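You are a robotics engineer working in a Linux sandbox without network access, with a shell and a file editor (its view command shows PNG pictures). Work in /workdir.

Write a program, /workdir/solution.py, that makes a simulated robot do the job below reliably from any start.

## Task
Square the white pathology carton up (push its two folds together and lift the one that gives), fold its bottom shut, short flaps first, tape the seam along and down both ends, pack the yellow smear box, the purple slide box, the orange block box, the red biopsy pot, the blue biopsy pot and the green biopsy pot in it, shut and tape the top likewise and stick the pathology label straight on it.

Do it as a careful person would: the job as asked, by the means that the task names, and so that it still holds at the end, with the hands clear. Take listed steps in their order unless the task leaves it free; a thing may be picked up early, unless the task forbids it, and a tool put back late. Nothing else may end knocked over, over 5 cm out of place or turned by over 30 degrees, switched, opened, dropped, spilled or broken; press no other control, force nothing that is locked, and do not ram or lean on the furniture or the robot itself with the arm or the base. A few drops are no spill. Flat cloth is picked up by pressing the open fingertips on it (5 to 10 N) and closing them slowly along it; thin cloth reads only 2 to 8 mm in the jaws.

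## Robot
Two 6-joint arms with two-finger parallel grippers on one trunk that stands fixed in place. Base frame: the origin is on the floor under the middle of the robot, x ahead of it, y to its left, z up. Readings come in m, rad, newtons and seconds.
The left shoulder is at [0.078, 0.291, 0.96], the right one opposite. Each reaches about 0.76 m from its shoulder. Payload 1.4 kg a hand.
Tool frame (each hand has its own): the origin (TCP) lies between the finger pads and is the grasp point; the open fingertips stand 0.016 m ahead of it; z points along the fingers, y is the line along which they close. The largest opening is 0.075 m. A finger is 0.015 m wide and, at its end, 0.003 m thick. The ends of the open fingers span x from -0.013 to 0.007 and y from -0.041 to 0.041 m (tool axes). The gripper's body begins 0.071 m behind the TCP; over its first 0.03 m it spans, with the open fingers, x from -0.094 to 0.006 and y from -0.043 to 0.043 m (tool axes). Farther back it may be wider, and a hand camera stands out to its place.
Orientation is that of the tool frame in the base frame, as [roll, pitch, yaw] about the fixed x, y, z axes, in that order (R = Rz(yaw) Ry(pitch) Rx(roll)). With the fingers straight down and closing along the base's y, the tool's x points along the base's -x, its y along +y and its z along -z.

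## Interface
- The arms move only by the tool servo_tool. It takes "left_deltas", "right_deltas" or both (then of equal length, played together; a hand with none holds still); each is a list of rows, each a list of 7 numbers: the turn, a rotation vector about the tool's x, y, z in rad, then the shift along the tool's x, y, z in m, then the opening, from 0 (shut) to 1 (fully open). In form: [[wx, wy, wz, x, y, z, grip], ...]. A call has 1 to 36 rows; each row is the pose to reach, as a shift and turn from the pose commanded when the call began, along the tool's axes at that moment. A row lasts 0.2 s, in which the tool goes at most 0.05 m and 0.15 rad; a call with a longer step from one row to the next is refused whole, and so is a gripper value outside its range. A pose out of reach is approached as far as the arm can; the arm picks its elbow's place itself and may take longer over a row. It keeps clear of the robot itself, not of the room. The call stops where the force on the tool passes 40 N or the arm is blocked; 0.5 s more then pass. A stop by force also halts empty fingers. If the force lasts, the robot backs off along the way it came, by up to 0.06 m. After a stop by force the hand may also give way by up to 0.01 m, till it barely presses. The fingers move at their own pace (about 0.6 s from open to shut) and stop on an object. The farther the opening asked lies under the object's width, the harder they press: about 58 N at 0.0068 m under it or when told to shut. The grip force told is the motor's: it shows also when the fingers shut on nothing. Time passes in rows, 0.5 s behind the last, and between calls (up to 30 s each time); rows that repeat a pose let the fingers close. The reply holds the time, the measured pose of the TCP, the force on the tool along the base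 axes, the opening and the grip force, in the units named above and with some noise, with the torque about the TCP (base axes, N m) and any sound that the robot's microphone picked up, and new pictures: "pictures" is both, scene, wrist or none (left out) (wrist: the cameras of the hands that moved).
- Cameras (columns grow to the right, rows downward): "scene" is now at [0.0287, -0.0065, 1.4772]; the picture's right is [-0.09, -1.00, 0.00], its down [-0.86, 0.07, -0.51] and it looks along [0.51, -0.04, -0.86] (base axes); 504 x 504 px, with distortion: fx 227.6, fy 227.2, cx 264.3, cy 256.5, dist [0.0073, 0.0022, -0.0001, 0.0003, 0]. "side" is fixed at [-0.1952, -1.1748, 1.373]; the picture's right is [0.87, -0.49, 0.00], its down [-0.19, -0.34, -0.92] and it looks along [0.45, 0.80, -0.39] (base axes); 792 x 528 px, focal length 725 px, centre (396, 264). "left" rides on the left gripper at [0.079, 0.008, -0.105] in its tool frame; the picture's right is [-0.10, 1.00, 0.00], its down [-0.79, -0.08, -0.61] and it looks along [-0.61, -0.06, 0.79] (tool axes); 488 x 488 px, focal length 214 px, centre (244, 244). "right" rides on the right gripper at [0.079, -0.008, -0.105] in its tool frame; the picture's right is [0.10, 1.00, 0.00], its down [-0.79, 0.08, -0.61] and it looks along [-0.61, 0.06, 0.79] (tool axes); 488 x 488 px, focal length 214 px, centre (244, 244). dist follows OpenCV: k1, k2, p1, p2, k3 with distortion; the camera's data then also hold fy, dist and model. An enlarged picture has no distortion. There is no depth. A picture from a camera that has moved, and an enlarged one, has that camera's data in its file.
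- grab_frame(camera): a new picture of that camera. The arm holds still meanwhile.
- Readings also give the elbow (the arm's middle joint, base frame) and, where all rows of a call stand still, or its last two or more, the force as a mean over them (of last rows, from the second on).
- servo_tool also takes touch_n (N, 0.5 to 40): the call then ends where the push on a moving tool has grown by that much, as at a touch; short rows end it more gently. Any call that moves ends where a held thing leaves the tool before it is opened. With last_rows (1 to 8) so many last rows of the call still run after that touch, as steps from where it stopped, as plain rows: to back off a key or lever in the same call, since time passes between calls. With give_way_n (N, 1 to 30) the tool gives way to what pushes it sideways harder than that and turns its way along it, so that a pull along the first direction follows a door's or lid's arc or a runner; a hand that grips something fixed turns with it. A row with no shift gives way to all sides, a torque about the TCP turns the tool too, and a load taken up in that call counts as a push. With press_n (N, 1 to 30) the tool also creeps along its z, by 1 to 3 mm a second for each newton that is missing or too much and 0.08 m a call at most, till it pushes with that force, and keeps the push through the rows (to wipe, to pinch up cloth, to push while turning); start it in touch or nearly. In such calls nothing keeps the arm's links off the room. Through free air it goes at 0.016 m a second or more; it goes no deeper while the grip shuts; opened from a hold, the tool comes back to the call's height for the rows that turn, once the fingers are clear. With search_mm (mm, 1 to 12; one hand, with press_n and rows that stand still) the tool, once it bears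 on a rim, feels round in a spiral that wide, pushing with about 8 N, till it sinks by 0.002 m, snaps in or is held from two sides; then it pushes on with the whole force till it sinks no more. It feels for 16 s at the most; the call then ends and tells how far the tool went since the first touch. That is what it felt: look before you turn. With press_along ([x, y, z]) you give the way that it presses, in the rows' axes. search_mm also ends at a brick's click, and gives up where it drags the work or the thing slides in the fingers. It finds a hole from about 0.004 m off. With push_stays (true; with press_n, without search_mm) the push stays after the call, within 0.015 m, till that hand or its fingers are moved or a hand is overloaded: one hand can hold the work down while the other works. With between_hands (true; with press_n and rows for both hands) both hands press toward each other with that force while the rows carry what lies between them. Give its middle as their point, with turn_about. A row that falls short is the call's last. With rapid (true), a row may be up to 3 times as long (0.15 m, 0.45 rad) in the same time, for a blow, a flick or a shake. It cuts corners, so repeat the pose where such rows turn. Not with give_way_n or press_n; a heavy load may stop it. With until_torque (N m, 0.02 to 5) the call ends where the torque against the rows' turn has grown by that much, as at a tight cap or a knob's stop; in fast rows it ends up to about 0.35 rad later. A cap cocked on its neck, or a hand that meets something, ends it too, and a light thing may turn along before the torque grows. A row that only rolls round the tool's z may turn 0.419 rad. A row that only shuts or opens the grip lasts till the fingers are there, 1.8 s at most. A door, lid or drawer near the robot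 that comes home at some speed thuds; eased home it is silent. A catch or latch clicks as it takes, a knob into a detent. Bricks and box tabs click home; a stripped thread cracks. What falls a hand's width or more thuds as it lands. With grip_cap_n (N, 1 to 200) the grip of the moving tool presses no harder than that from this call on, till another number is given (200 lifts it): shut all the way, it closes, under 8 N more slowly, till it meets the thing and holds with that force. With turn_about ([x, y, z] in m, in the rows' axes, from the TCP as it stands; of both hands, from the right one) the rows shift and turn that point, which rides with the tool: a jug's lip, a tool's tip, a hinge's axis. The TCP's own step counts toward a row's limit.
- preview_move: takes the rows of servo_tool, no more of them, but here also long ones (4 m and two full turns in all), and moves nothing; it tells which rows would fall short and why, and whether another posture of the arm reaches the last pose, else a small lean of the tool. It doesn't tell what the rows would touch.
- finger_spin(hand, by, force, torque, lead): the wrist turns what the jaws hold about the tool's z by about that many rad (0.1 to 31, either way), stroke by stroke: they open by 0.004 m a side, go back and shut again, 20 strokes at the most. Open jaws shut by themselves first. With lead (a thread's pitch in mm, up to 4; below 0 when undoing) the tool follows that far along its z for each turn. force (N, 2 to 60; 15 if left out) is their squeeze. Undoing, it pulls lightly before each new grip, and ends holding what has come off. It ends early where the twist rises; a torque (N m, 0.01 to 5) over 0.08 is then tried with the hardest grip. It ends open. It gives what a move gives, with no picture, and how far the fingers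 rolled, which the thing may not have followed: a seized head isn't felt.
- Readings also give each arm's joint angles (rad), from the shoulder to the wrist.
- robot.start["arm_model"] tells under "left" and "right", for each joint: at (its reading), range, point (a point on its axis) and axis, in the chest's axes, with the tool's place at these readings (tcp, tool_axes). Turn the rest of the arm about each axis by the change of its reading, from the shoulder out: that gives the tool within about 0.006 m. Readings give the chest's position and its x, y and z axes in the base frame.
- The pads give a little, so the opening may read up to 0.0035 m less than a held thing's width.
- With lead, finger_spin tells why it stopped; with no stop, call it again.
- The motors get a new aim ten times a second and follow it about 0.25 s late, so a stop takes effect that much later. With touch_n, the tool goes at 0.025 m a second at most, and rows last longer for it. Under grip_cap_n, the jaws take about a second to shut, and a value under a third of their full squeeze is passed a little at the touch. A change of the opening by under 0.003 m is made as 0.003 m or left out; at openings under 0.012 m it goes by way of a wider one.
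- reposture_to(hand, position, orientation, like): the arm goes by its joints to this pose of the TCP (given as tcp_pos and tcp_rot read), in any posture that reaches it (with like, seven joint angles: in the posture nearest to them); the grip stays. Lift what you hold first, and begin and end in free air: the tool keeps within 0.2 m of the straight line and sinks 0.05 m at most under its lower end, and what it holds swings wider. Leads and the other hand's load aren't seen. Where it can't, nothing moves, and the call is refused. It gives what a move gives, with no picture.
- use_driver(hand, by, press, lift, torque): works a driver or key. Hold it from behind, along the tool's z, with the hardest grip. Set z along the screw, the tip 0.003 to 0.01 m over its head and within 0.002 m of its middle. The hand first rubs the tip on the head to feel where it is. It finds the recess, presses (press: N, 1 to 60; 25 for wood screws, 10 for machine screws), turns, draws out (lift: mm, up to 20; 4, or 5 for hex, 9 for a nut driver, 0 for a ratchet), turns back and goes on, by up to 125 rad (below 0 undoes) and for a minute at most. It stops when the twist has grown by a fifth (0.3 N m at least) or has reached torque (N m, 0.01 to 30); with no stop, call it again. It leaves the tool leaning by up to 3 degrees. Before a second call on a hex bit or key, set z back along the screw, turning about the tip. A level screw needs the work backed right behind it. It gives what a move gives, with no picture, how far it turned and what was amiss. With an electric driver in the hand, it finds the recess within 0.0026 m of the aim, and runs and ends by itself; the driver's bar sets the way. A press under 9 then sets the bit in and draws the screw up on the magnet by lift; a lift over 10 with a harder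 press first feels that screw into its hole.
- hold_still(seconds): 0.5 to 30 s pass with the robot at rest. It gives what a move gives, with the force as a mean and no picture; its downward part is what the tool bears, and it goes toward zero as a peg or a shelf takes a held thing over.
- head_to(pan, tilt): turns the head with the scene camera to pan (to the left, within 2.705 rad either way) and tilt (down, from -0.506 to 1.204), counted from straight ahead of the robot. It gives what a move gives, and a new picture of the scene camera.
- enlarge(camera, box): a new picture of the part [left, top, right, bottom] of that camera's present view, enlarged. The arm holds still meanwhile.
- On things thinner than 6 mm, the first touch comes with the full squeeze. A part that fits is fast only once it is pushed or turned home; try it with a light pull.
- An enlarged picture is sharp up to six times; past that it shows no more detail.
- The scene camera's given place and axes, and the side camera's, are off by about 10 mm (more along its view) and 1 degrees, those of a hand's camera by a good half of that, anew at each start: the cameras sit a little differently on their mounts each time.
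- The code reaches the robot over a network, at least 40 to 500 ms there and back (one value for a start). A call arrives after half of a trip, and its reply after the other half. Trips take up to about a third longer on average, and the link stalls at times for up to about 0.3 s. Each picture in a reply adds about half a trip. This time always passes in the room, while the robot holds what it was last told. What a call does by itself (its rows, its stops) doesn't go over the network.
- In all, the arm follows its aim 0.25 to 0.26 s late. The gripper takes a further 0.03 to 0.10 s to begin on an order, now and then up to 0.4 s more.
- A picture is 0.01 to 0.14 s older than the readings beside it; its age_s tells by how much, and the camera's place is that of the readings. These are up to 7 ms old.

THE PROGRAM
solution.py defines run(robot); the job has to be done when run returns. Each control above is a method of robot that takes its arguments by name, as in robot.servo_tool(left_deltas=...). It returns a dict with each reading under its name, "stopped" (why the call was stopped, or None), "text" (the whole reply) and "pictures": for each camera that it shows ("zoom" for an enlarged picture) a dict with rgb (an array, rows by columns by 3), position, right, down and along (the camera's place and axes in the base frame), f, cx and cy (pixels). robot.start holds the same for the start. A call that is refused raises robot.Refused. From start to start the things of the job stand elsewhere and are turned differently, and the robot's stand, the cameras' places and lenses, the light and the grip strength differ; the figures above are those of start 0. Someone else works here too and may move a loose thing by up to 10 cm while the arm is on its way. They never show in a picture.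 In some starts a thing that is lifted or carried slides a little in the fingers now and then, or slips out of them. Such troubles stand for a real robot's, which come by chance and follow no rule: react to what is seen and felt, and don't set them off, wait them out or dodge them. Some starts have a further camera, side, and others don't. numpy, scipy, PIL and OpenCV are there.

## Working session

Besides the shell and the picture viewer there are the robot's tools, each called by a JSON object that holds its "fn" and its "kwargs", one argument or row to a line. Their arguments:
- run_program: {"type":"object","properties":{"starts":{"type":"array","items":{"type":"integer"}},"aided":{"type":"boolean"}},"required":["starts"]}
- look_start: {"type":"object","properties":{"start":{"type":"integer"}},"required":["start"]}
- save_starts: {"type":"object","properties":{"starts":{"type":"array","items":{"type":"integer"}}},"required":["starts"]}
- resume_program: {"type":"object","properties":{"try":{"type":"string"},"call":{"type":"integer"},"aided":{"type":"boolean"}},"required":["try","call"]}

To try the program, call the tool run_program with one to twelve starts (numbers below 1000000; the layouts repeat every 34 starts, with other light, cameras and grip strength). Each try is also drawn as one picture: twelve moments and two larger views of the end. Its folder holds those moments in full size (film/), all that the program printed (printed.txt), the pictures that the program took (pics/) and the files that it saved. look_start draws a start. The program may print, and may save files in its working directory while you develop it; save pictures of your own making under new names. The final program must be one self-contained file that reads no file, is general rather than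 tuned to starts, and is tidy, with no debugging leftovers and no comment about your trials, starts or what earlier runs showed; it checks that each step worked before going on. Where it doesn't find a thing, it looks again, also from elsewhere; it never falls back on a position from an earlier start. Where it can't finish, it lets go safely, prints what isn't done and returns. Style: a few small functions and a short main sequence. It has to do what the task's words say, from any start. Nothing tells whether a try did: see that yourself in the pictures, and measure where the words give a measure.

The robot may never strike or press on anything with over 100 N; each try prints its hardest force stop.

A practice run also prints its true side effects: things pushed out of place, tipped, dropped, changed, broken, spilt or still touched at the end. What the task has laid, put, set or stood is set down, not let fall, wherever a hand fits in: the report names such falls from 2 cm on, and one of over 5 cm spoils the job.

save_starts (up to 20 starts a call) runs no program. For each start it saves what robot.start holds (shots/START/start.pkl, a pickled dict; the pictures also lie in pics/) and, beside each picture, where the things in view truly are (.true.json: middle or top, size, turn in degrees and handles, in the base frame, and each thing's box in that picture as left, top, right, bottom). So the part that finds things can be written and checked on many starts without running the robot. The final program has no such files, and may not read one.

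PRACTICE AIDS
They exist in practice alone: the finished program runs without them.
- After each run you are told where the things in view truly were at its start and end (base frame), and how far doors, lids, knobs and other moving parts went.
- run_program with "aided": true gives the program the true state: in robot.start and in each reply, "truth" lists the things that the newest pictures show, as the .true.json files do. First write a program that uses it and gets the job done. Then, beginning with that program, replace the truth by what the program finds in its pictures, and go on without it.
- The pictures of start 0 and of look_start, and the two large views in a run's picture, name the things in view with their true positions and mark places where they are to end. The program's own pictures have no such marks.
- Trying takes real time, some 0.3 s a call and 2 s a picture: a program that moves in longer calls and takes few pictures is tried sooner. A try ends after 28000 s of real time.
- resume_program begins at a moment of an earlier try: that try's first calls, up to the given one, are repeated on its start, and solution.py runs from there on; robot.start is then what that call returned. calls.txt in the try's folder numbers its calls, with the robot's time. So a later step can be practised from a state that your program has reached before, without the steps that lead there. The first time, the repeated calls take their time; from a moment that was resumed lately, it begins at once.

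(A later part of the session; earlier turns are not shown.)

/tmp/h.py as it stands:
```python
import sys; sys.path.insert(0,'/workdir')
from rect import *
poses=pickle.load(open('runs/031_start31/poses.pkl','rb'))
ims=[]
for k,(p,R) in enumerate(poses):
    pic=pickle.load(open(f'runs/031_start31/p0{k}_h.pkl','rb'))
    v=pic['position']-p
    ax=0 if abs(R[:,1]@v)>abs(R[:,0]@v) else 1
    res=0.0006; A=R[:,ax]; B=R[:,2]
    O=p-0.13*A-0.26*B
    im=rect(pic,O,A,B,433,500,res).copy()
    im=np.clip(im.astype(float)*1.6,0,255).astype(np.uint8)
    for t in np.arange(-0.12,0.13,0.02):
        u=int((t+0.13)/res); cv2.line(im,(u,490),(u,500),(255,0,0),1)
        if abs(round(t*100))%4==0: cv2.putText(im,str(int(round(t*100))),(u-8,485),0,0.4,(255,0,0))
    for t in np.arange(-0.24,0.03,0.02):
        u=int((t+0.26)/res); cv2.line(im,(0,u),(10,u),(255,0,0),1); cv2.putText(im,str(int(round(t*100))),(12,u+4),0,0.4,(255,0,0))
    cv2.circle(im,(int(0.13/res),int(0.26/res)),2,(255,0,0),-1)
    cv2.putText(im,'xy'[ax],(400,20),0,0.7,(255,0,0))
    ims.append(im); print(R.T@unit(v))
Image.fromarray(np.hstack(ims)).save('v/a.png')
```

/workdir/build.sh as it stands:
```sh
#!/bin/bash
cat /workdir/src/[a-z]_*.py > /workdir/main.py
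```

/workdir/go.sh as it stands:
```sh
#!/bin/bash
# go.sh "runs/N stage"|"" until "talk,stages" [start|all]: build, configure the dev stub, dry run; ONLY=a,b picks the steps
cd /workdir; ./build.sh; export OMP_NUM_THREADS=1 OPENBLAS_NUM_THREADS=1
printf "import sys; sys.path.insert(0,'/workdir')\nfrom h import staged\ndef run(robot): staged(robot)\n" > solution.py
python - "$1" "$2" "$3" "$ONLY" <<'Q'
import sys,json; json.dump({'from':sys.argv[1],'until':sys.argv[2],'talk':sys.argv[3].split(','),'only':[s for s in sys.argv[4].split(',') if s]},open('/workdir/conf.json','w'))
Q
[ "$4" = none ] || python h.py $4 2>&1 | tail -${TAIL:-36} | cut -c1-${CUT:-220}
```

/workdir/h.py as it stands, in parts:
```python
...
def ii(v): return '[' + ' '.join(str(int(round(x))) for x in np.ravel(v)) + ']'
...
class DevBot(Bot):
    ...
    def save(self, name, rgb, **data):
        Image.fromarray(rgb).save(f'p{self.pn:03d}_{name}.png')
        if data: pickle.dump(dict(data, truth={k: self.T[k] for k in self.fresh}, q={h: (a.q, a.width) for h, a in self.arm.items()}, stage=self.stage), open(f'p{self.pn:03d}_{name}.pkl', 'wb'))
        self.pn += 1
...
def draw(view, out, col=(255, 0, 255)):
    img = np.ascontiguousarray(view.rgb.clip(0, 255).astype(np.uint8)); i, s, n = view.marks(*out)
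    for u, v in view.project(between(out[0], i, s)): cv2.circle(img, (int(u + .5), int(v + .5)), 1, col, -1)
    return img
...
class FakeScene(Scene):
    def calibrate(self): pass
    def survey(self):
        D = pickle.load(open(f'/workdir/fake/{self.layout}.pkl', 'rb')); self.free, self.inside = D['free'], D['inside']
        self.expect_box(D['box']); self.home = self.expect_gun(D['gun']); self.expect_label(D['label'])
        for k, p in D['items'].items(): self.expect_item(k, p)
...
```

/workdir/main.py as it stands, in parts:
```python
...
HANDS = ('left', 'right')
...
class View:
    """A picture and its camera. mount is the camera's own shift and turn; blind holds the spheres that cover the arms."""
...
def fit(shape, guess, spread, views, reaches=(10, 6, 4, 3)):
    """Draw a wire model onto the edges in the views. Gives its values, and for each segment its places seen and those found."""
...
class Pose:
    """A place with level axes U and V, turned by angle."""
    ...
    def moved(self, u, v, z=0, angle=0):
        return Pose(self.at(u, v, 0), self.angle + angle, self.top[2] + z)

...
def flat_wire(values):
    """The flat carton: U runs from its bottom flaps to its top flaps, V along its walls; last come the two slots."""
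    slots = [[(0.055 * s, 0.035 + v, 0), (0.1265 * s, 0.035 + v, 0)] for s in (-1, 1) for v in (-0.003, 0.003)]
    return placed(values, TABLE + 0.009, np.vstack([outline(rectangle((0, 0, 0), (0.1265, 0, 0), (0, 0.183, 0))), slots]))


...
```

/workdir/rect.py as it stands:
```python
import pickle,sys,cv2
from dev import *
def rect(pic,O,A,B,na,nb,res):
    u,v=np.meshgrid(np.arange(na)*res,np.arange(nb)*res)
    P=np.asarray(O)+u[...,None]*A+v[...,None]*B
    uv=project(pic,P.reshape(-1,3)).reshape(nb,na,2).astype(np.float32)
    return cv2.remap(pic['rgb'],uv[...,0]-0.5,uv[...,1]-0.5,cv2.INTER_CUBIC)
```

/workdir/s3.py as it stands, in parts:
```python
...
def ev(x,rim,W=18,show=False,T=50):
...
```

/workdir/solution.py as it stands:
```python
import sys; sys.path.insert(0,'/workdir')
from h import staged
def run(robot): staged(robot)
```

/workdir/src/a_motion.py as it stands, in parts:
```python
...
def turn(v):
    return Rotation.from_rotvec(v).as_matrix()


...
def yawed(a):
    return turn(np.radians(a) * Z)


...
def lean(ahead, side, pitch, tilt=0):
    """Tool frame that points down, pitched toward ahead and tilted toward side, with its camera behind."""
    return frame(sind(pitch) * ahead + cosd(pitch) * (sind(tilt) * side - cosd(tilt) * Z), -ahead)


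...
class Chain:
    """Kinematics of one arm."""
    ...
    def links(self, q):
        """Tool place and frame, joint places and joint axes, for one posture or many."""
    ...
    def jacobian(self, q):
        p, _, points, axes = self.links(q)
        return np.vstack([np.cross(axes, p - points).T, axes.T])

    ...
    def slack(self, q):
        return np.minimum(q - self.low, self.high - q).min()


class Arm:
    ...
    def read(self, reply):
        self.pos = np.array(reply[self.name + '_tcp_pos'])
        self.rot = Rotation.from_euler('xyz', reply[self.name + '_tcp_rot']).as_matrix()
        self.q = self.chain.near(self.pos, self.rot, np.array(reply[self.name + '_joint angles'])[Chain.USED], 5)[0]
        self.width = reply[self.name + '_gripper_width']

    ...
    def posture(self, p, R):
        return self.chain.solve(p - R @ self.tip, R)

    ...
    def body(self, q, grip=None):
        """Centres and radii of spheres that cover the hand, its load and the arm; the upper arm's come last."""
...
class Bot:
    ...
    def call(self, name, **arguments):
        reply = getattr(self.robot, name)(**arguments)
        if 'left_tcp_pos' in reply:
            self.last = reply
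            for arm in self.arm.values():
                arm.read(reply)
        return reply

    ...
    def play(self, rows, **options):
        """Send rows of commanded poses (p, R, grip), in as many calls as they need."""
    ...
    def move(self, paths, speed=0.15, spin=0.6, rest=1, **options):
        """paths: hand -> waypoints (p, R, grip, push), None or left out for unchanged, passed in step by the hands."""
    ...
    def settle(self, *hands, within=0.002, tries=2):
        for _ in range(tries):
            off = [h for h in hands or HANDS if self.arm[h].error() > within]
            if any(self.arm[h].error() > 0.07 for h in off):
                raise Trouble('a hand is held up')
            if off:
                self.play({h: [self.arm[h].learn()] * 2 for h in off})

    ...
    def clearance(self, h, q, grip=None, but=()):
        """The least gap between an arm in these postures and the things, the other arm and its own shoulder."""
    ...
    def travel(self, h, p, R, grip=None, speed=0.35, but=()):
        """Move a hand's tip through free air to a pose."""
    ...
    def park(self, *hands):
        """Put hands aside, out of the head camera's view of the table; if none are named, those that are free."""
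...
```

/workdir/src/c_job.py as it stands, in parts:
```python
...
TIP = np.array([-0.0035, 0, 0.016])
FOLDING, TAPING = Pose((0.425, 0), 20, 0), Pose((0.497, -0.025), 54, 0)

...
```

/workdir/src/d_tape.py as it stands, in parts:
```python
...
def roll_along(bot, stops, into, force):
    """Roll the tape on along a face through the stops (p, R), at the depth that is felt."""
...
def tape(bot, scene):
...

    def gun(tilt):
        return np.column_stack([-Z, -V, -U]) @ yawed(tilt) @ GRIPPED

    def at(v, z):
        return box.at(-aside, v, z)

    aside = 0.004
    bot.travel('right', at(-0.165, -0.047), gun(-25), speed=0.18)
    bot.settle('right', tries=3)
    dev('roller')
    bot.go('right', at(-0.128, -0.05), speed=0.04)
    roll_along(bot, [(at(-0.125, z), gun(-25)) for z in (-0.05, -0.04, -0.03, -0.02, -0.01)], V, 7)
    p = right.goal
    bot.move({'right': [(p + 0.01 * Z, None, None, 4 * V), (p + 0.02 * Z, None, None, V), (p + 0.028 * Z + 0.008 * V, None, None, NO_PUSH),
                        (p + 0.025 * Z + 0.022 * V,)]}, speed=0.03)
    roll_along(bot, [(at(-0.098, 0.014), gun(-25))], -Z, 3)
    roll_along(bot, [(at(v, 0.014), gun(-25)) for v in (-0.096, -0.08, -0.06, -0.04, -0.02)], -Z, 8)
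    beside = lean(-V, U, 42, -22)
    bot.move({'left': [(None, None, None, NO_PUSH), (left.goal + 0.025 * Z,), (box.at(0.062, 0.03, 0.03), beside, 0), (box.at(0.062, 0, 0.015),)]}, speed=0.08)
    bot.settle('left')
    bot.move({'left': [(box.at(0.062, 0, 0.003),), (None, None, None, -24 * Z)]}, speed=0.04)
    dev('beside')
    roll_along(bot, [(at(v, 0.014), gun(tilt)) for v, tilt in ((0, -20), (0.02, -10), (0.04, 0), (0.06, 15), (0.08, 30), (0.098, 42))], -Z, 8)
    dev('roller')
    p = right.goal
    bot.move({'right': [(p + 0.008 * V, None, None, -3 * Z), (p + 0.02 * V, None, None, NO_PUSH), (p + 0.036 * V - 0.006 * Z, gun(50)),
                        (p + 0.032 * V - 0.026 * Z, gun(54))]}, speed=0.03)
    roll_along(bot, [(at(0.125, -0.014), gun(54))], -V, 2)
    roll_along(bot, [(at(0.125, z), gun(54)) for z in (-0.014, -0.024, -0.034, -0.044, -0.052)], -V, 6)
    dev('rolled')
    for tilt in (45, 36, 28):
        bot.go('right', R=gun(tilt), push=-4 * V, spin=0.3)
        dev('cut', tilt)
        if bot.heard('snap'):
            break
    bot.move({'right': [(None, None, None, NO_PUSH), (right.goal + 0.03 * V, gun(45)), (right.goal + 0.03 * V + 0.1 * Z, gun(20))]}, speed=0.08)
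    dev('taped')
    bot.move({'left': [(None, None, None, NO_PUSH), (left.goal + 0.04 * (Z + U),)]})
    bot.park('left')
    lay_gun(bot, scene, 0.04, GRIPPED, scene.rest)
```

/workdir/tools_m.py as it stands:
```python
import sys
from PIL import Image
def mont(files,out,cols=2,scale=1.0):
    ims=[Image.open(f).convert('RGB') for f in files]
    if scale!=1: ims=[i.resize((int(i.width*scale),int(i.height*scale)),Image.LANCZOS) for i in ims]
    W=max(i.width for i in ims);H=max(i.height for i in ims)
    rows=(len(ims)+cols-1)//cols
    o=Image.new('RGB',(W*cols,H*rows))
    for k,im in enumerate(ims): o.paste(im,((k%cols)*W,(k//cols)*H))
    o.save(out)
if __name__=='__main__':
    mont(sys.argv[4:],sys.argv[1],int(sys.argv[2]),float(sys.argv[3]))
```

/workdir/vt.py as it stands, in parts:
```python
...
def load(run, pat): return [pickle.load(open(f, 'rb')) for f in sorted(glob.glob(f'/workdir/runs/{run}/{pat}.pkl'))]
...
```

```bash
cd /workdir; export OMP_NUM_THREADS=1; cat > s4.py <<'E'
from s3 import *
bounds=[(.47,.53),(-.06,0),(45,80),(.06,.064),(-.05,.05),(-40,30),(25,48),(-40,-10),(0,0.001)]
rng=np.random.default_rng(int(sys.argv[1])); lo,hi=np.array(bounds).T; x=np.array([.496,-.032,56,.063,0.035,-20,43,-39,0])
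E=lambda x:min(ev(x,UPTURNED),ev(x,UPRIGHT))
f=E(x); print(f)
for k in range(600):
    y=np.clip(x+rng.normal(0,1,9)*(hi-lo)*rng.choice([.03,.1,.2])*(rng.random(9)<.5),lo,hi); g=E(y)
    if g>f: x,f=y,g
print(round(f,3),x); ev(x,UPTURNED,18,True); ev(x,UPRIGHT,18,True)
E
(timeout 500 python s4.py 0 > /tmp/o0 2>&1 &) ; timeout 500 python s4.py 1 > /tmp/o1 2>&1; sleep 5; cat /tmp/o0; head -2 /tmp/o1
```

```text
0.038435235748712715
0.053 [  0.518  -0.024  53.923   0.063   0.05  -18.121  48.    -39.685   0.   ]
   [0.139 0.256 0.141]
   [0.145 0.276 0.118]
   [0.09  0.259 0.165]
   [0.135 0.131 0.145 0.08  0.066 0.091]
   [0.126 0.095 0.153 0.067 0.061 0.058]
   [0.091 0.091 0.109 0.1   0.084 0.088]
   [0.127 0.096 0.152 0.067 0.062 0.06 ]
   [0.139 0.248 0.141]
   [0.145 0.263 0.118]
   [0.143 0.269 0.165]
   [0.091 0.131 0.145 0.088 0.066 0.096]
   [0.089 0.093 0.153 0.08  0.074 0.06 ]
   [0.053 0.091 0.109 0.117 0.093 0.094]
   [0.089 0.095 0.152 0.08  0.073 0.053]
0.038435235748712715
0.056 [  0.504   0.     56.183   0.062   0.05  -18.187  48.    -40.      0.   ]
```

```bash
cd /workdir; export OMP_NUM_THREADS=1; cat > s4.py <<'E'
from s3 import *
for c in ([.493,-.038,54],[.51,-.012,55],[.505,-.02,55],[.5,-.03,55]):
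  for hold in ([.063,.05,-18,48,-40,0],[.063,.035,-22,48,-40,0],[.063,.024,-27,48,-39,0]):
    print(c,hold,round(ev(c+hold,UPTURNED),3),round(ev(c+hold,UPRIGHT),3))
E
python s4.py
```

```text
[0.493, -0.038, 54] [0.063, 0.05, -18, 48, -40, 0] 0.063 0.041
[0.493, -0.038, 54] [0.063, 0.035, -22, 48, -40, 0] 0.06 0.041
[0.493, -0.038, 54] [0.063, 0.024, -27, 48, -39, 0] 0.061 0.041
[0.51, -0.012, 55] [0.063, 0.05, -18, 48, -40, 0] 0.058 0.055
[0.51, -0.012, 55] [0.063, 0.035, -22, 48, -40, 0] 0.052 0.047
[0.51, -0.012, 55] [0.063, 0.024, -27, 48, -39, 0] 0.052 0.043
[0.505, -0.02, 55] [0.063, 0.05, -18, 48, -40, 0] 0.061 0.05
[0.505, -0.02, 55] [0.063, 0.035, -22, 48, -40, 0] 0.055 0.05
[0.505, -0.02, 55] [0.063, 0.024, -27, 48, -39, 0] 0.057 0.047
[0.5, -0.03, 55] [0.063, 0.05, -18, 48, -40, 0] 0.062 0.043
[0.5, -0.03, 55] [0.063, 0.035, -22, 48, -40, 0] 0.059 0.043
[0.5, -0.03, 55] [0.063, 0.024, -27, 48, -39, 0] 0.061 0.043
```

```bash
cd /workdir; python - <<'E'
import re
p='src/d_tape.py'; s=open(p).read()
s=s.replace("bot.travel('right', at(-0.165, -0.047)","bot.travel('right', at(-0.155, -0.047)")
s=s.replace("""    beside = lean(-V, U, 42, -22)
    bot.move({'left': [(None, None, None, NO_PUSH), (left.goal + 0.025 * Z,), (box.at(0.062, 0.03, 0.03), beside, 0), (box.at(0.062, 0, 0.015),)]}, speed=0.08)
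    bot.settle('left')
    bot.move({'left': [(box.at(0.062, 0, 0.003),), (None, None, None, -24 * Z)]}, speed=0.04)
""","""    askew = box.moved(0, 0, 0, -18)
    bot.move({'left': [(None, None, None, NO_PUSH), (left.goal + 0.025 * Z,), (box.at(0.063, 0.05, 0.03), lean(-askew.V, askew.U, 48, -40), 0),
                       (box.at(0.063, 0.05, 0.015),)]}, speed=0.08)
    bot.settle('left')
    bot.move({'left': [(box.at(0.063, 0.05, 0.003),), (None, None, None, -18 * Z)]}, speed=0.04)
""")
s=s.replace("(0.08, 30), (0.098, 42))","(0.08, 28), (0.098, 38))")
s=s.replace("0.006 * Z, gun(50)),","0.006 * Z, gun(46)),").replace("gun(54)","gun(50)")
s=s.replace("""    roll_along(bot, [(at(0.125, -0.014), gun(50))], -V, 2)
""","""    roll_along(bot, [(at(0.125, -0.014), gun(50))], -V, 2)
    bot.go('left', push=4 * V - 18 * Z)
""")
s=s.replace("for tilt in (45, 36, 28):","for tilt in (42, 34, 26, 18):")
s=s.replace("(right.goal + 0.03 * V, gun(45)), (right.goal + 0.03 * V + 0.1 * Z, gun(20))","(right.goal + 0.02 * V, gun(42)), (right.goal + 0.02 * V + 0.1 * Z, gun(20))")
open(p,'w').write(s)
p='src/c_job.py'; s=open(p).read()
s=s.replace("Pose((0.497, -0.025), 54, 0)","Pose((0.508, -0.016), 55, 0)")
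open(p,'w').write(s)
E
./go.sh "runs/081_start31 longs" tape "tape" 31
```

```text
== tape rgap=0.019@roll_alo:1194 rslack=0.259@take_gun:1140 detour=1.7@lay_gun:1152 lgap=0.038@tape:1240 lslack=0.554@tape:1250 0.7s
```

{"fn": "resume_program", "kwargs": {
  "try": "runs/081_start31",
  "call": 247,
  "aided": true
}}

```text
start 31: the program ran to its end; ended at 520 s after 43 calls; force stops 0; side effects: lab carton is still touched; lab carton left bottom is still touched; lab gun is still touched; picture: runs/083_start31/film.png
truly, at the start (base frame, m): white pathology carton middle [0.418, -0.034, 0.742], turned -77.0 degrees; yellow smear box middle [0.347, 0.215, 0.755], turned 24.0 degrees; white pathology carton inside top [0.375, -0.044, 0.818], turned -77.0 degrees; purple slide box middle [0.283, 0.373, 0.759], turned 25.0 degrees; orange block box middle [0.315, 0.294, 0.761], turned 18.0 degrees; red biopsy pot middle [0.371, 0.408, 0.765], turned 22.0 degrees; blue biopsy pot middle [0.403, 0.33, 0.765], turned 22.0 degrees; green biopsy pot middle [0.435, 0.251, 0.765], turned 22.0 degrees; pathology label middle [0.34, -0.571, 0.815], turned -72.0 degrees; specimen tray middle [0.352, 0.309, 0.746], turned 22.0 degrees; white pathology carton left bottom flap middle [0.328, -0.019, 0.748], turned to 0.0 degrees (shut 90.0, open 0.0); white pathology carton front bottom flap middle [0.332, -0.054, 0.742], turned to 0.0 degrees (shut 90.0, open 0.0); white pathology carton left wall middle [0.41, 0.0, 0.748], turned to 2.0 degrees (shut 90.0, open 0.0); white pathology carton back bottom flap middle [0.366, -0.2, 0.751], turned to 0.0 degrees (shut 90.0, open 0.0); white pathology carton back wall middle [0.453, -0.18, 0.751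], turned to 178.0 degrees (shut 90.0, open 0.0); white pathology carton left top flap middle [0.493, 0.02, 0.748], turned to 0.0 degrees (shut 90.0, open 0.0)
truly, at the end (base frame, m): white pathology carton middle [0.469, -0.067, 0.866], turned -37.0 degrees; yellow smear box middle [0.347, 0.215, 0.755], turned 24.0 degrees; white pathology carton inside top [0.515, -0.006, 0.911], turned -37.0 degrees; purple slide box middle [0.283, 0.373, 0.759], turned 25.0 degrees; orange block box middle [0.315, 0.294, 0.761], turned 18.0 degrees; red biopsy pot middle [0.371, 0.408, 0.765], turned 22.0 degrees; blue biopsy pot middle [0.403, 0.33, 0.765], turned 22.0 degrees; green biopsy pot middle [0.435, 0.251, 0.765], turned 22.0 degrees; pathology label middle [0.34, -0.571, 0.815], turned -72.0 degrees; white pathology carton left bottom flap middle [0.456, 0.04, 0.911], turned to 93.7 degrees (shut 90.0, open 0.0); white pathology carton front bottom flap middle [0.483, -0.049, 0.947], turned to 37.7 degrees (shut 90.0, open 0.0); red tape gun middle [0.637, -0.126, 1.008], turned 129.0 degrees; white pathology carton left wall middle [0.425, 0.063, 0.866], turned to 91.3 degrees (shut 90.0, open 0.0); white pathology carton back bottom flap middle [0.545, 0.038, 0.947], turned to 38.5 degrees (shut 90.0, open 0.0); white pathology carton back wall middle [0.559, 0.057, 0.866], turned to 88.7 degrees (shut 90.0, open 0.0); white pathology carton left top flap middle [0.425, 0.063, 0.781], turned to -0.0 degrees (shut 90.0, open 0.0)
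truly, parts that move: white pathology carton left bottom flap turns from 90 (shut) to 0 (open) degrees: 0 at the start, 0 to 93.8 on the way, 93.7 at the end; white pathology carton front bottom flap turns from 90 (shut) to 0 (open) degrees: 0 at the start, 0 to 39.6 on the way, 37.7 at the end; white pathology carton left wall turns from 90 (shut) to 0 (open) degrees: 2 at the start, 2 to 92.4 on the way, 91.3 at the end; white pathology carton back bottom flap turns from 90 (shut) to 0 (open) degrees: 0 at the start, 0 to 38.6 on the way, 38.5 at the end; white pathology carton back wall turns from 90 (shut) to 0 (open) degrees: 178 at the start, 87.6 to 178 on the way, 88.7 at the end; white pathology carton left top flap turns from 90 (shut) to 0 (open) degrees: 0 at the start, 0 to 0 on the way, -0 at the end; white pathology carton right bottom flap turns from 90 (shut) to 0 (open) degrees: 86.8 at the start, 86.3 to 92.2 on the way, 92.2 at the end
   fit 0 tape gun 0.85/150 [297 -389 53] 
   fit 1 tape gun 0.91/122 [295 -388 53] 
   fit 2 carton2 0.82/318 [493 -37 54 1 34 82 40 94] bbf=36 bw=91 fbf=39 lbf=87 ltf=-0 lw=89
   fit 3 carton2 0.87/274 [494 -38 54 0 34 81 39 0] bbf=36 bw=91 fbf=39 lbf=87 lw=89 rbf=87
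   4 held  bbf=39 fbf=40 lbf=92 ltf=-0 lw=89 rbf=86 [0.466, -0.071, 0.866] -42.0 90 l[-15 -2 -10] r[2 -2 0]
   fit 5 carton2 0.86/190 [516 -14 48 0 85 90 39 6] bbf=39 fbf=40 lbf=92 ltf=-0 lw=89 rbf=86
   roller true-reading [12 4 -4]
[3 ][8 ][8 ][8 ][9 ][-2 ][1 ][11 ][24 ]FAIL tape tape:1227 roll_alo:1198 the roller lost the carton call 290
```

```bash
cd /workdir; ls runs/083_start31/film | head -20; tail -50 runs/083_start31/calls.txt | head -24 | cut -c1-200; python tools_m.py v/a.png 3 0.6 runs/083_start31/p003*.png runs/083_start31/p004*.png runs/082_start31/p004*.png
```

```text
00_443s.png
01_446s.png
02_446s.png
03_451s.png
04_465s.png
05_465s.png
06_471s.png
07_471s.png
08_483s.png
09_503s.png
10_503s.png
11_520s.png
241 427.8 s servo_tool
242 429.7 s servo_tool
243 432.9 s servo_tool
244 436.2 s servo_tool
245 441.2 s servo_tool
246 443.0 s servo_tool
247 444.4 s servo_tool
248 446.0 s head_to
249 446.4 s enlarge
250 450.2 s servo_tool
251 451.5 s head_to
252 451.9 s enlarge
253 453.7 s servo_tool
254 454.9 s servo_tool
255 456.9 s servo_tool
256 458.1 s servo_tool
257 459.3 s servo_tool
258 461.4 s servo_tool
259 463.0 s servo_tool
260 464.6 s head_to
261 465.0 s enlarge
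262 469.2 s servo_tool
263 470.6 s head_to
264 470.9 s enlarge
```

View /workdir/v/a.png

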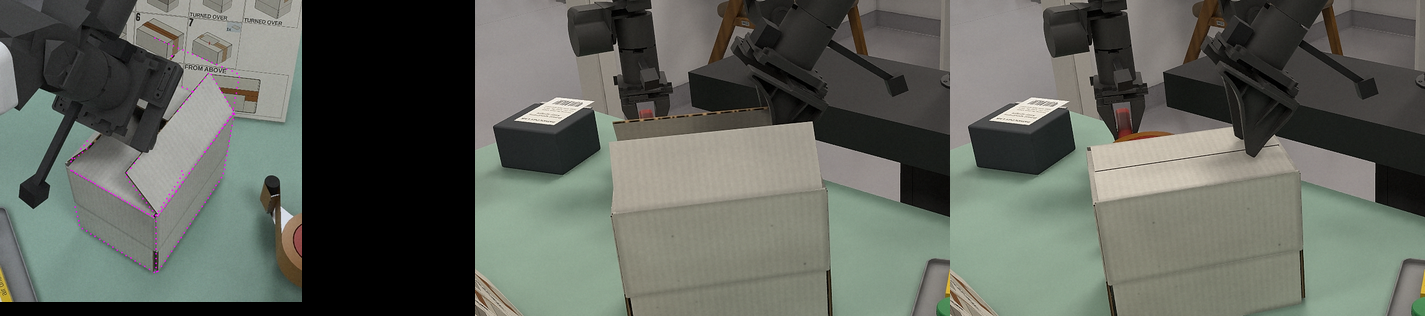

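```bash
cd /workdir; cat > src/y_exp.py <<'E'


def probe(bot, scene):
    import pickle
    bot.park()
    scene.calibrate()
    flat = scene.survey() or scene.box
    rng = np.random.default_rng(1)
    data = []
    for h, s in ENDS:
        arm = bot.arm[h]
        arm.tip = np.zeros(3)
        n = 0
        for _ in range(20000):
            out = yawed(rng.uniform(-110, 110))
            R = lean(out[:, 0], out[:, 1], rng.uniform(-10, 60), rng.uniform(-40, 40))
            along = R @ np.array([-0.61, 0, 0.79])
            if along[2] > -0.6:
                continue
            p = flat.at(*rng.uniform(-0.06, 0.06, 2), 0) - rng.uniform(0.24, 0.36) * along - R @ [0.079, 0, -0.105]
            q = arm.posture(p, R)
            if q is None or arm.chain.slack(q) < 0.1 or bot.clearance(h, q, 1) < 0.03:
                continue
            bot.travel(h, p, R, 1)
            for k in range(2):
                if k:
                    bot.play({h: [arm.aim(arm.wanted + 0.06 * rng.choice([-1, 1], 6), 1, NO_PUSH)] * 2 + [arm.aim(q, 1, NO_PUSH)] * 3})
                if not bot.fake:
                    pic = bot.call('grab_frame', camera=h)['pictures'][h]
                    data.append(dict(h=h, pic=pic, q=arm.q, qr=bot.last[h + '_joint angles'], way=arm.way.copy(), asked=arm.asked, pos=arm.pos, rot=arm.rot, width=arm.width, body=np.column_stack(arm.body(arm.q))))
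            n += 1
            if n == 12:
                break
        bot.park(h)
    if not bot.fake:
        pickle.dump((data, flat, bot.T, bot.robot.start['arm_model']), open('probe.pkl', 'wb'))
E
ONLY=probe ./go.sh "" probe "" 31 2>&1 | tail -3; sed -i 's/    flat = scene.survey() or scene.box/    scene.survey()\n    flat = scene.box/' src/y_exp.py; ONLY=probe ./go.sh "" probe "" 5 | tail -3
```

```text
== probe 0.7s
== probe 0.7s
```

{"fn": "run_program", "kwargs": {
  "starts": [31,5,12],
  "aided": true
}}

```text
start 31: the program ran to its end; ended at 201 s after 149 calls; force stops 0; side effects: none; picture: runs/084_start31/film.png
truly, at the start (base frame, m): white pathology carton middle [0.418, -0.034, 0.742], turned -77.0 degrees; yellow smear box middle [0.347, 0.215, 0.755], turned 24.0 degrees; white pathology carton inside top [0.375, -0.044, 0.818], turned -77.0 degrees; purple slide box middle [0.283, 0.373, 0.759], turned 25.0 degrees; orange block box middle [0.315, 0.294, 0.761], turned 18.0 degrees; red biopsy pot middle [0.371, 0.408, 0.765], turned 22.0 degrees; blue biopsy pot middle [0.403, 0.33, 0.765], turned 22.0 degrees; green biopsy pot middle [0.435, 0.251, 0.765], turned 22.0 degrees; pathology label middle [0.34, -0.571, 0.815], turned -72.0 degrees; specimen tray middle [0.352, 0.309, 0.746], turned 22.0 degrees; white pathology carton left bottom flap middle [0.328, -0.019, 0.748], turned to 0.0 degrees (shut 90.0, open 0.0); white pathology carton front bottom flap middle [0.332, -0.054, 0.742], turned to 0.0 degrees (shut 90.0, open 0.0); white pathology carton left wall middle [0.41, 0.0, 0.748], turned to 2.0 degrees (shut 90.0, open 0.0); white pathology carton back bottom flap middle [0.366, -0.2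, 0.751], turned to 0.0 degrees (shut 90.0, open 0.0); white pathology carton back wall middle [0.453, -0.18, 0.751], turned to 178.0 degrees (shut 90.0, open 0.0); white pathology carton left top flap middle [0.493, 0.02, 0.748], turned to 0.0 degrees (shut 90.0, open 0.0)
truly, at the end (base frame, m): white pathology carton middle [0.418, -0.034, 0.742], turned -77.0 degrees; yellow smear box middle [0.347, 0.215, 0.755], turned 24.0 degrees; white pathology carton inside top [0.375, -0.044, 0.818], turned -77.0 degrees; purple slide box middle [0.283, 0.373, 0.759], turned 25.0 degrees; orange block box middle [0.315, 0.294, 0.761], turned 18.0 degrees; red biopsy pot middle [0.371, 0.408, 0.765], turned 22.0 degrees; blue biopsy pot middle [0.403, 0.33, 0.765], turned 22.0 degrees; green biopsy pot middle [0.435, 0.251, 0.765], turned 22.0 degrees; pathology label middle [0.34, -0.571, 0.815], turned -72.0 degrees; label feeder middle [0.365, -0.564, 0.777], turned -72.0 degrees; red tape gun middle [0.381, -0.381, 0.769], turned -8.0 degrees; specimen tray middle [0.352, 0.309, 0.746], turned 22.0 degrees; pink patient top middle [0.607, -0.603, 0.784], its own corners (two of the hem, then the upper outer ends) [[0.616, -0.697, 0.744], [0.588, -0.593, 0.742], [0.736, -0.684, 0.752], [0.548, -0.672, 0.741]], the middle of its top edge [0.64, -0.493, 0.744], 12% lying open; disinfectant spray trigger middle [0.63, 0.73, 0.979], turned to -0.0 degrees (shut 0.0, open 22.0); sponge middle [0.64, 0.62, 0.82]; disinfectant spray middle [0.63, 0.767, 0.917], turned 0.0 degrees
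truly, parts that move: white pathology carton left bottom flap turns from 90 (shut) to 0 (open) degrees: 0 at the start, 0 to 0 on the way, 0 at the end; white pathology carton front bottom flap turns from 90 (shut) to 0 (open) degrees: 0 at the start, 0 to 0 on the way, 0 at the end; white pathology carton left wall turns from 90 (shut) to 0 (open) degrees: 2 at the start, 2 to 2 on the way, 2 at the end; white pathology carton back bottom flap turns from 90 (shut) to 0 (open) degrees: 0 at the start, 0 to 0 on the way, 0 at the end; white pathology carton back wall turns from 90 (shut) to 0 (open) degrees: 178 at the start, 178 to 178 on the way, 178 at the end; white pathology carton left top flap turns from 90 (shut) to 0 (open) degrees: 0 at the start, 0 to 0 on the way, 0 at the end; white pathology carton front top flap turns from 90 (shut) to 0 (open) degrees: 0 at the start, 0 to 0 on the way, 0 at the end; disinfectant spray trigger turns from 0 (shut) to 22 (open) degrees: -0 at the start, -0 to -0 on the way, -0 at the end
== probe 149

start 5: the program ran to its end; ended at 187 s after 147 calls; force stops 0; side effects: none; picture: runs/084_start5/film.png
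truly, at the start (base frame, m): white pathology carton middle [0.45, 0.143, 0.742], turned -74.0 degrees; yellow smear box middle [0.521, 0.558, 0.755], turned 149.0 degrees; white pathology carton inside top [0.407, 0.131, 0.818], turned -74.0 degrees; purple slide box middle [0.428, 0.415, 0.759], turned 150.0 degrees; orange block box middle [0.475, 0.486, 0.761], turned 143.0 degrees; red biopsy pot middle [0.349, 0.467, 0.765], turned 147.0 degrees; blue biopsy pot middle [0.395, 0.538, 0.765], turned 147.0 degrees; green biopsy pot middle [0.441, 0.609, 0.765], turned 147.0 degrees; pathology label middle [0.454, -0.371, 0.815], turned -86.0 degrees; white pathology carton back bottom flap middle [0.405, -0.025, 0.751], turned to 0.0 degrees (shut 90.0, open 0.0); white pathology carton right bottom flap middle [0.418, -0.058, 0.744], turned to -0.0 degrees (shut 90.0, open 0.0); white pathology carton front bottom flap middle [0.364, 0.119, 0.742], turned to 0.0 degrees (shut 90.0, open 0.0); white pathology carton left bottom flap middle [0.358, 0.154, 0.748], turned to 0.0 degrees (shut 90.0, open 0.0); white pathology carton back wall middle [0.49, -0.001, 0.751], turned to 178.0 degrees (shut 90.0, open 0.0); white pathology carton left wall middle [0.44, 0.177, 0.748], turned to 2.0 degrees (shut 90.0, open 0.0); specimen tray middle [0.441, 0.508, 0.746], turned 147.0 degrees
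truly, at the end (base frame, m): white pathology carton middle [0.45, 0.143, 0.742], turned -74.0 degrees; yellow smear box middle [0.521, 0.558, 0.755], turned 149.0 degrees; white pathology carton inside top [0.407, 0.131, 0.818], turned -74.0 degrees; purple slide box middle [0.428, 0.415, 0.759], turned 150.0 degrees; orange block box middle [0.475, 0.486, 0.761], turned 143.0 degrees; red biopsy pot middle [0.349, 0.467, 0.765], turned 147.0 degrees; blue biopsy pot middle [0.395, 0.538, 0.765], turned 147.0 degrees; green biopsy pot middle [0.441, 0.609, 0.765], turned 147.0 degrees; pathology label middle [0.454, -0.371, 0.815], turned -86.0 degrees; specimen tray middle [0.441, 0.508, 0.746], turned 147.0 degrees; label feeder middle [0.48, -0.37, 0.777], turned -86.0 degrees
truly, parts that move: white pathology carton back bottom flap turns from 90 (shut) to 0 (open) degrees: 0 at the start, 0 to 0 on the way, 0 at the end; white pathology carton right bottom flap turns from 90 (shut) to 0 (open) degrees: -0 at the start, -0 to -0 on the way, -0 at the end; white pathology carton front bottom flap turns from 90 (shut) to 0 (open) degrees: 0 at the start, 0 to 0 on the way, 0 at the end; white pathology carton left bottom flap turns from 90 (shut) to 0 (open) degrees: 0 at the start, 0 to 0 on the way, 0 at the end; white pathology carton back wall turns from 90 (shut) to 0 (open) degrees: 178 at the start, 178 to 178 on the way, 178 at the end; white pathology carton left wall turns from 90 (shut) to 0 (open) degrees: 2 at the start, 2 to 2 on the way, 2 at the end; white pathology carton left top flap turns from 90 (shut) to 0 (open) degrees: 0 at the start, 0 to 0 on the way, 0 at the end; white pathology carton front top flap turns from 90 (shut) to 0 (open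) degrees: 0 at the start, 0 to 0 on the way, 0 at the end
== probe 147

start 12: the program ran to its end; ended at 207 s after 148 calls; force stops 0; side effects: none; picture: runs/084_start12/film.png
truly, at the start (base frame, m): white pathology carton middle [0.445, 0.148, 0.742], turned -88.0 degrees; yellow smear box middle [0.31, 0.479, 0.755], turned -85.0 degrees; white pathology carton inside top [0.401, 0.147, 0.818], turned -88.0 degrees; purple slide box middle [0.479, 0.49, 0.759], turned -84.0 degrees; orange block box middle [0.395, 0.485, 0.761], turned -91.0 degrees; red biopsy pot middle [0.485, 0.395, 0.765], turned -87.0 degrees; blue biopsy pot middle [0.4, 0.39, 0.765], turned -87.0 degrees; green biopsy pot middle [0.316, 0.385, 0.765], turned -87.0 degrees; pathology label middle [0.4, -0.431, 0.815], turned -73.0 degrees; white pathology carton back bottom flap middle [0.361, -0.004, 0.751], turned to 0.0 degrees (shut 90.0, open 0.0); white pathology carton front bottom flap middle [0.357, 0.146, 0.742], turned to 0.0 degrees (shut 90.0, open 0.0); white pathology carton back wall middle [0.45, -0.002, 0.751], turned to 178.0 degrees (shut 90.0, open 0.0); white pathology carton left bottom flap middle [0.36, 0.181, 0.748], turned to 0.0 degrees (shut 90.0, open 0.0); white pathology carton left wall middle [0.445, 0.183, 0.748], turned to 2.0 degrees (shut 90.0, open 0.0); specimen tray middle [0.397, 0.445, 0.746], turned -87.0 degrees; white pathology carton back top flap middle [0.538, 0.001, 0.751], turned to 0.0 degrees (shut 90.0, open 0.0)
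truly, at the end (base frame, m): white pathology carton middle [0.445, 0.148, 0.742], turned -88.0 degrees; yellow smear box middle [0.31, 0.479, 0.755], turned -85.0 degrees; white pathology carton inside top [0.401, 0.147, 0.818], turned -88.0 degrees; purple slide box middle [0.479, 0.49, 0.759], turned -84.0 degrees; orange block box middle [0.395, 0.485, 0.761], turned -91.0 degrees; red biopsy pot middle [0.485, 0.395, 0.765], turned -87.0 degrees; blue biopsy pot middle [0.4, 0.39, 0.765], turned -87.0 degrees; green biopsy pot middle [0.316, 0.385, 0.765], turned -87.0 degrees; pathology label middle [0.4, -0.431, 0.815], turned -73.0 degrees; label feeder middle [0.425, -0.423, 0.777], turned -73.0 degrees; specimen tray middle [0.397, 0.445, 0.746], turned -87.0 degrees
truly, parts that move: white pathology carton back bottom flap turns from 90 (shut) to 0 (open) degrees: 0 at the start, 0 to 0 on the way, 0 at the end; white pathology carton front bottom flap turns from 90 (shut) to 0 (open) degrees: 0 at the start, 0 to 0 on the way, 0 at the end; white pathology carton back wall turns from 90 (shut) to 0 (open) degrees: 178 at the start, 178 to 178 on the way, 178 at the end; white pathology carton left bottom flap turns from 90 (shut) to 0 (open) degrees: 0 at the start, 0 to 0 on the way, 0 at the end; white pathology carton left wall turns from 90 (shut) to 0 (open) degrees: 2 at the start, 2 to 2 on the way, 2 at the end; white pathology carton back top flap turns from 90 (shut) to 0 (open) degrees: 0 at the start, 0 to 0 on the way, 0 at the end; white pathology carton front top flap turns from 90 (shut) to 0 (open) degrees: 0 at the start, 0 to 0 on the way, 0 at the end; white pathology carton left top flap turns from 90 (shut) to 0 (open) degrees: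 0 at the start, 0 to 0 on the way, 0 at the end
== probe 148
```

```bash
cd /workdir; cat > t9.py <<'E'
from h import *
import h as H
def wview(d, corr=np.zeros(6)):
    v = View(d['pic'], np.zeros(6), d['body'][:26+14]); return v
def place(v, d, c):
    eye, axes = v.given; W = turn(c[3:]); v.eye, v.axes = d['pos'] + c[:3] + W @ (eye - d['pos']), W @ axes
out={}
for n in (31,5,12):
    data, flat, T, model = pickle.load(open(f'runs/084_start{n}/probe.pkl','rb'))
    print(n, flat.values)
    ims=[]; res=[]
    for d in data:
        v = wview(d)
        def shape(c):
            place(v,d,c); return flat_wire(flat.values)
        c, seen, found = fit(shape, np.zeros(6), [0.01]*3+[0.06]*3, [v], (24,16,10,6,4,3,3))
        res.append((c, found.sum()/seen.sum(), seen.sum()))
        if n==31 and len(res)%2: print(d['h'][0], ii(c[:3]*1000), np.round(np.degrees(c[3:]),1), round(found.sum()/seen.sum(),2), end=' || ')
        elif n==31: print(ii(c[:3]*1000), np.round(np.degrees(c[3:]),1), round(found.sum()/seen.sum(),2))
        ims.append(draw(v, shape(c)))
    out[n]=res
    if n==31: Image.fromarray(np.vstack([np.hstack(ims[k:k+8:2]) for k in (0,24)])).resize((1464,732)).save('v/a.png')
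pickle.dump(out,open('/tmp/res.pkl','wb'))
E
python t9.py
```

```text
31 [ 0.435 -0.107 13.576]
l [-1 9 5] [1.5 0.8 3.6] 0.78 || [-3 8 5] [1.2 0.9 3.6] 0.73
l [-3 6 -4] [ 0.7 -0.3  3.2] 0.73 || [-2 8 -3] [ 0.6 -0.5  3.2] 0.74
l [-6 1 0] [2.7 0.5 3.9] 0.82 || [-5 2 0] [2.6 0.5 3.9] 0.83
l [-5 11 -1] [1.7 1.6 2.4] 0.88 || [-5 12 -1] [1.7 1.5 2.3] 0.88
l [-2 7 14] [ 2.6 -0.5  3.6] 0.88 || [-4 7 12] [ 2.9 -0.7  3.5] 0.73
l [8 5 10] [2.2 1.8 3.3] 0.86 || [6 4 10] [2.4 1.8 2.8] 0.87
l [-5 5 -1] [1.8 1.  3.8] 0.9 || [-6 4 -2] [2.  1.  3.6] 0.86
l [-4 5 5] [ 4.5 -0.5  1.5] 0.68 || [-6 7 3] [ 4.4 -1.4  2.7] 0.88
l [0 8 6] [ 1.1 -0.1  2.6] 0.79 || [-5 5 11] [ 2.6 -0.   2.4] 0.8
l [-5 3 2] [2.  0.3 2.7] 0.96 || [-3 4 2] [1.9 0.4 2.9] 0.97
l [-10 5 2] [ 1.9 -1.9  3. ] 0.82 || [-11 3 1] [ 1.6 -1.9  2.7] 0.83
l [-8 7 9] [ 3.5 -2.   3.6] 0.82 || [-8 5 10] [ 3.5 -1.9  3.2] 0.79
r [5 -4 -6] [ 3.2 -0.1  1. ] 0.84 || [6 -3 -5] [ 3.  -0.4  0.8] 0.84
r [2 -2 -7] [2.8 0.1 0.9] 0.83 || [2 -2 -6] [ 2.5 -0.1  1.4] 0.8
r [0 -5 -4] [2.  2.  1.7] 0.79 || [0 -4 -4] [2.  1.9 1.9] 0.8
r [11 -8 -10] [2.2 1.9 1.9] 0.84 || [7 -1 -3] [0.1 2.7 0.8] 0.86
r [2 -3 -3] [2.2 1.2 0.9] 0.83 || [2 -4 -3] [2.4 1.7 0.7] 0.84
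r [3 2 -7] [ 3.  -1.3 -0.6] 0.92 || [3 0 -6] [ 3.1 -1.2 -0.8] 0.92
r [0 -5 0] [1.8 1.8 1. ] 0.87 || [0 -4 -2] [2.1 1.5 1.3] 0.89
r [-5 -7 -4] [2.3 1.  0.4] 0.67 || [-1 -8 -9] [2.8 0.3 0.6] 0.69
r [2 -4 -2] [1.8 1.2 0.5] 0.87 || [2 -4 -3] [1.8 1.3 0.4] 0.88
r [-2 10 -1] [-2.9  2.3 -0.1] 0.73 || [0 -1 -8] [2.7 0.4 0.9] 0.93
r [0 -9 -4] [2.7 1.5 0.8] 0.89 || [-4 -10 -4] [2.5 1.  0.9] 0.8
r [3 3 -3] [-1.   2.4  0. ] 0.8 || [3 1 -3] [ 0.3  2.5 -0.3] 0.72
5 [ 0.474  0.071 15.63 ]
12 [0.448 0.075 2.272]
```

View /workdir/v/a.png

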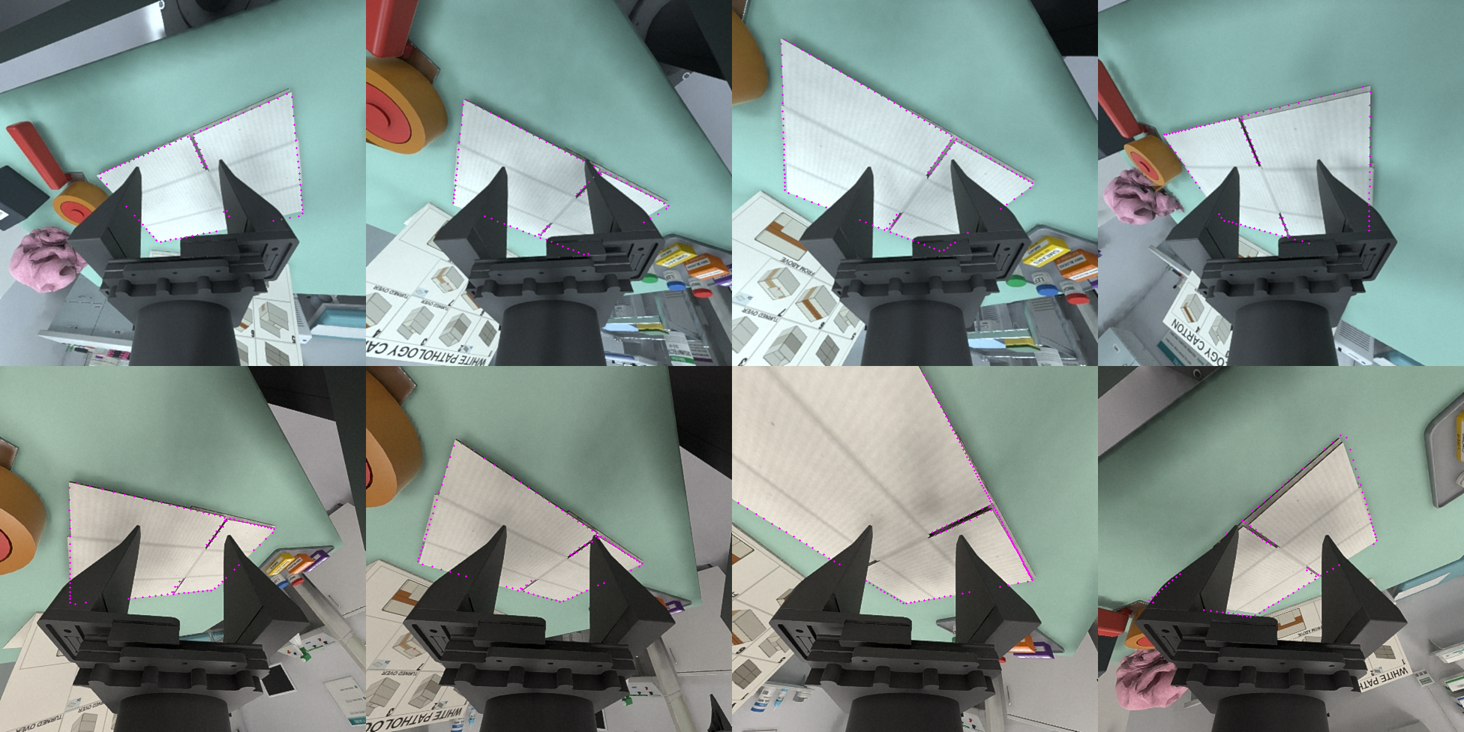

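```bash
cd /workdir; export OMP_NUM_THREADS=1; cat > t10.py <<'E'
from h import *
st=pickle.load(open('shots/31/start.pkl','rb'))
def place(v, d, c, mount=np.zeros(6)):
    eye, axes = v.given; eye, axes = eye + axes @ mount[:3], axes @ turn(mount[3:]); W = turn(c[3:]); v.eye, v.axes = d['pos'] + c[:3] + W @ (eye - d['pos']), W @ axes
def feats(chain,q):
    p,R,pts,ax=chain.links(q); J=chain.jacobian(q)
    hand=p+R@[-0.03,0,-0.1]
    masses=[(1,1.0,(pts[1]+pts[2])/2),(2,1.2,(pts[2]+pts[3])/2),(3,0.4,pts[4]),(5,0.7,hand)]
    tau=np.array([sum(np.cross(c-pts[j],-9.8*m*Z)@ax[j] for k,m,c in masses if k>=j) for j in range(6)])
    return J,tau,R,p
for n in (31,5,12):
    data, flat, T, model = pickle.load(open(f'runs/084_start{n}/probe.pkl','rb'))
    for h in HANDS:
        chain=Chain(model[h],np.array([0,0,0.96])); D=[d for d in data if d['h']==h][::2]
        V=[View(d['pic'],np.zeros(6),d['body'][:-16]+[0,0,0,0.004]) for d in D]; F=[feats(chain,d['q']) for d in D]
        for mode in ('off','off+sag'):
            def corr(x,f): return f[0]@(x[:6]+x[12:18]*f[1])
            def shape(x):
                for v,d,f in zip(V,D,F): place(v,d,corr(x,f),x[6:12])
                return flat_wire(flat.values)
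            sag=np.array([1e-6,.004,.004,.02,.02,.02])*(1 if mode!='off' else 1e-4)
            x,seen,found=fit(shape,np.zeros(18),np.r_[[.04]*6,[.005]*3,[.01]*3,sag],V,(24,16,10,6,4,3,3))
            res=[]
            for v,d,f in zip(V,D,F):
                def one(c): place(v,d,corr(x,f)+c,x[6:12]); return flat_wire(flat.values)
                c,s,fo=fit(one,np.zeros(6),[0.005]*3+[0.01]*3,[v],(6,4,3)); res.append(c)
            res=np.array(res); tot=np.array([corr(x,f) for f in F])
            print(n,h[0],mode[3:],f'{found.sum()/seen.sum():.2f}','off',np.round(np.degrees(x[:6]),1),'mt',ii(x[6:9]*1000),np.round(np.degrees(x[9:12]),1),'sag',ii(x[13:]*1000),'| res',np.round(res[:,:3].std(0)*1000,1),np.round(np.degrees(res[:,3:].std(0)),1),'tot',ii(tot[:,:3].mean(0)*1000),ii(tot[:,:3].std(0)*1000))
E
python t10.py
```

```text
31 l  nan off [0. 0. 0. 0. 0. 0.] mt [0 0 0] [0. 0. 0.] sag [0 0 0 0 0] | res [0. 0. 0.] [0. 0. 0.] tot [0 0 0] [0 0 0]
31 l +sag nan off [0. 0. 0. 0. 0. 0.] mt [0 0 0] [0. 0. 0.] sag [0 0 0 0 0] | res [0. 0. 0.] [0. 0. 0.] tot [0 0 0] [0 0 0]
31 r  nan off [0. 0. 0. 0. 0. 0.] mt [0 0 0] [0. 0. 0.] sag [0 0 0 0 0] | res [0. 0. 0.] [0. 0. 0.] tot [0 0 0] [0 0 0]
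31 r +sag nan off [0. 0. 0. 0. 0. 0.] mt [0 0 0] [0. 0. 0.] sag [0 0 0 0 0] | res [0. 0. 0.] [0. 0. 0.] tot [0 0 0] [0 0 0]
5 l  nan off [0. 0. 0. 0. 0. 0.] mt [0 0 0] [0. 0. 0.] sag [0 0 0 0 0] | res [0. 0. 0.] [0. 0. 0.] tot [0 0 0] [0 0 0]
5 l +sag nan off [0. 0. 0. 0. 0. 0.] mt [0 0 0] [0. 0. 0.] sag [0 0 0 0 0] | res [0. 0. 0.] [0. 0. 0.] tot [0 0 0] [0 0 0]
5 r  nan off [0. 0. 0. 0. 0. 0.] mt [0 0 0] [0. 0. 0.] sag [0 0 0 0 0] | res [0. 0. 0.] [0. 0. 0.] tot [0 0 0] [0 0 0]
5 r +sag nan off [0. 0. 0. 0. 0. 0.] mt [0 0 0] [0. 0. 0.] sag [0 0 0 0 0] | res [0. 0. 0.] [0. 0. 0.] tot [0 0 0] [0 0 0]
12 l  nan off [0. 0. 0. 0. 0. 0.] mt [0 0 0] [0. 0. 0.] sag [0 0 0 0 0] | res [0. 0. 0.] [0. 0. 0.] tot [0 0 0] [0 0 0]
12 l +sag nan off [0. 0. 0. 0. 0. 0.] mt [0 0 0] [0. 0. 0.] sag [0 0 0 0 0] | res [0. 0. 0.] [0. 0. 0.] tot [0 0 0] [0 0 0]
12 r  nan off [0. 0. 0. 0. 0. 0.] mt [0 0 0] [0. 0. 0.] sag [0 0 0 0 0] | res [0. 0. 0.] [0. 0. 0.] tot [0 0 0] [0 0 0]
12 r +sag nan off [0. 0. 0. 0. 0. 0.] mt [0 0 0] [0. 0. 0.] sag [0 0 0 0 0] | res [0. 0. 0.] [0. 0. 0.] tot [0 0 0] [0 0 0]/workdir/t10.py:28: RuntimeWarning: invalid value encountered in scalar divide
  print(n,h[0],mode[3:],f'{found.sum()/seen.sum():.2f}','off',np.round(np.degrees(x[:6]),1),'mt',ii(x[6:9]*1000),np.round(np.degrees(x[9:12]),1),'sag',ii(x[13:]*1000),'| res',np.round(res[:,:3].std(0)*1000,1),np.round(np.degrees(res[:,3:].std(0)),1),'tot',ii(tot[:,:3].mean(0)*1000),ii(tot[:,:3].std(0)*1000))
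```

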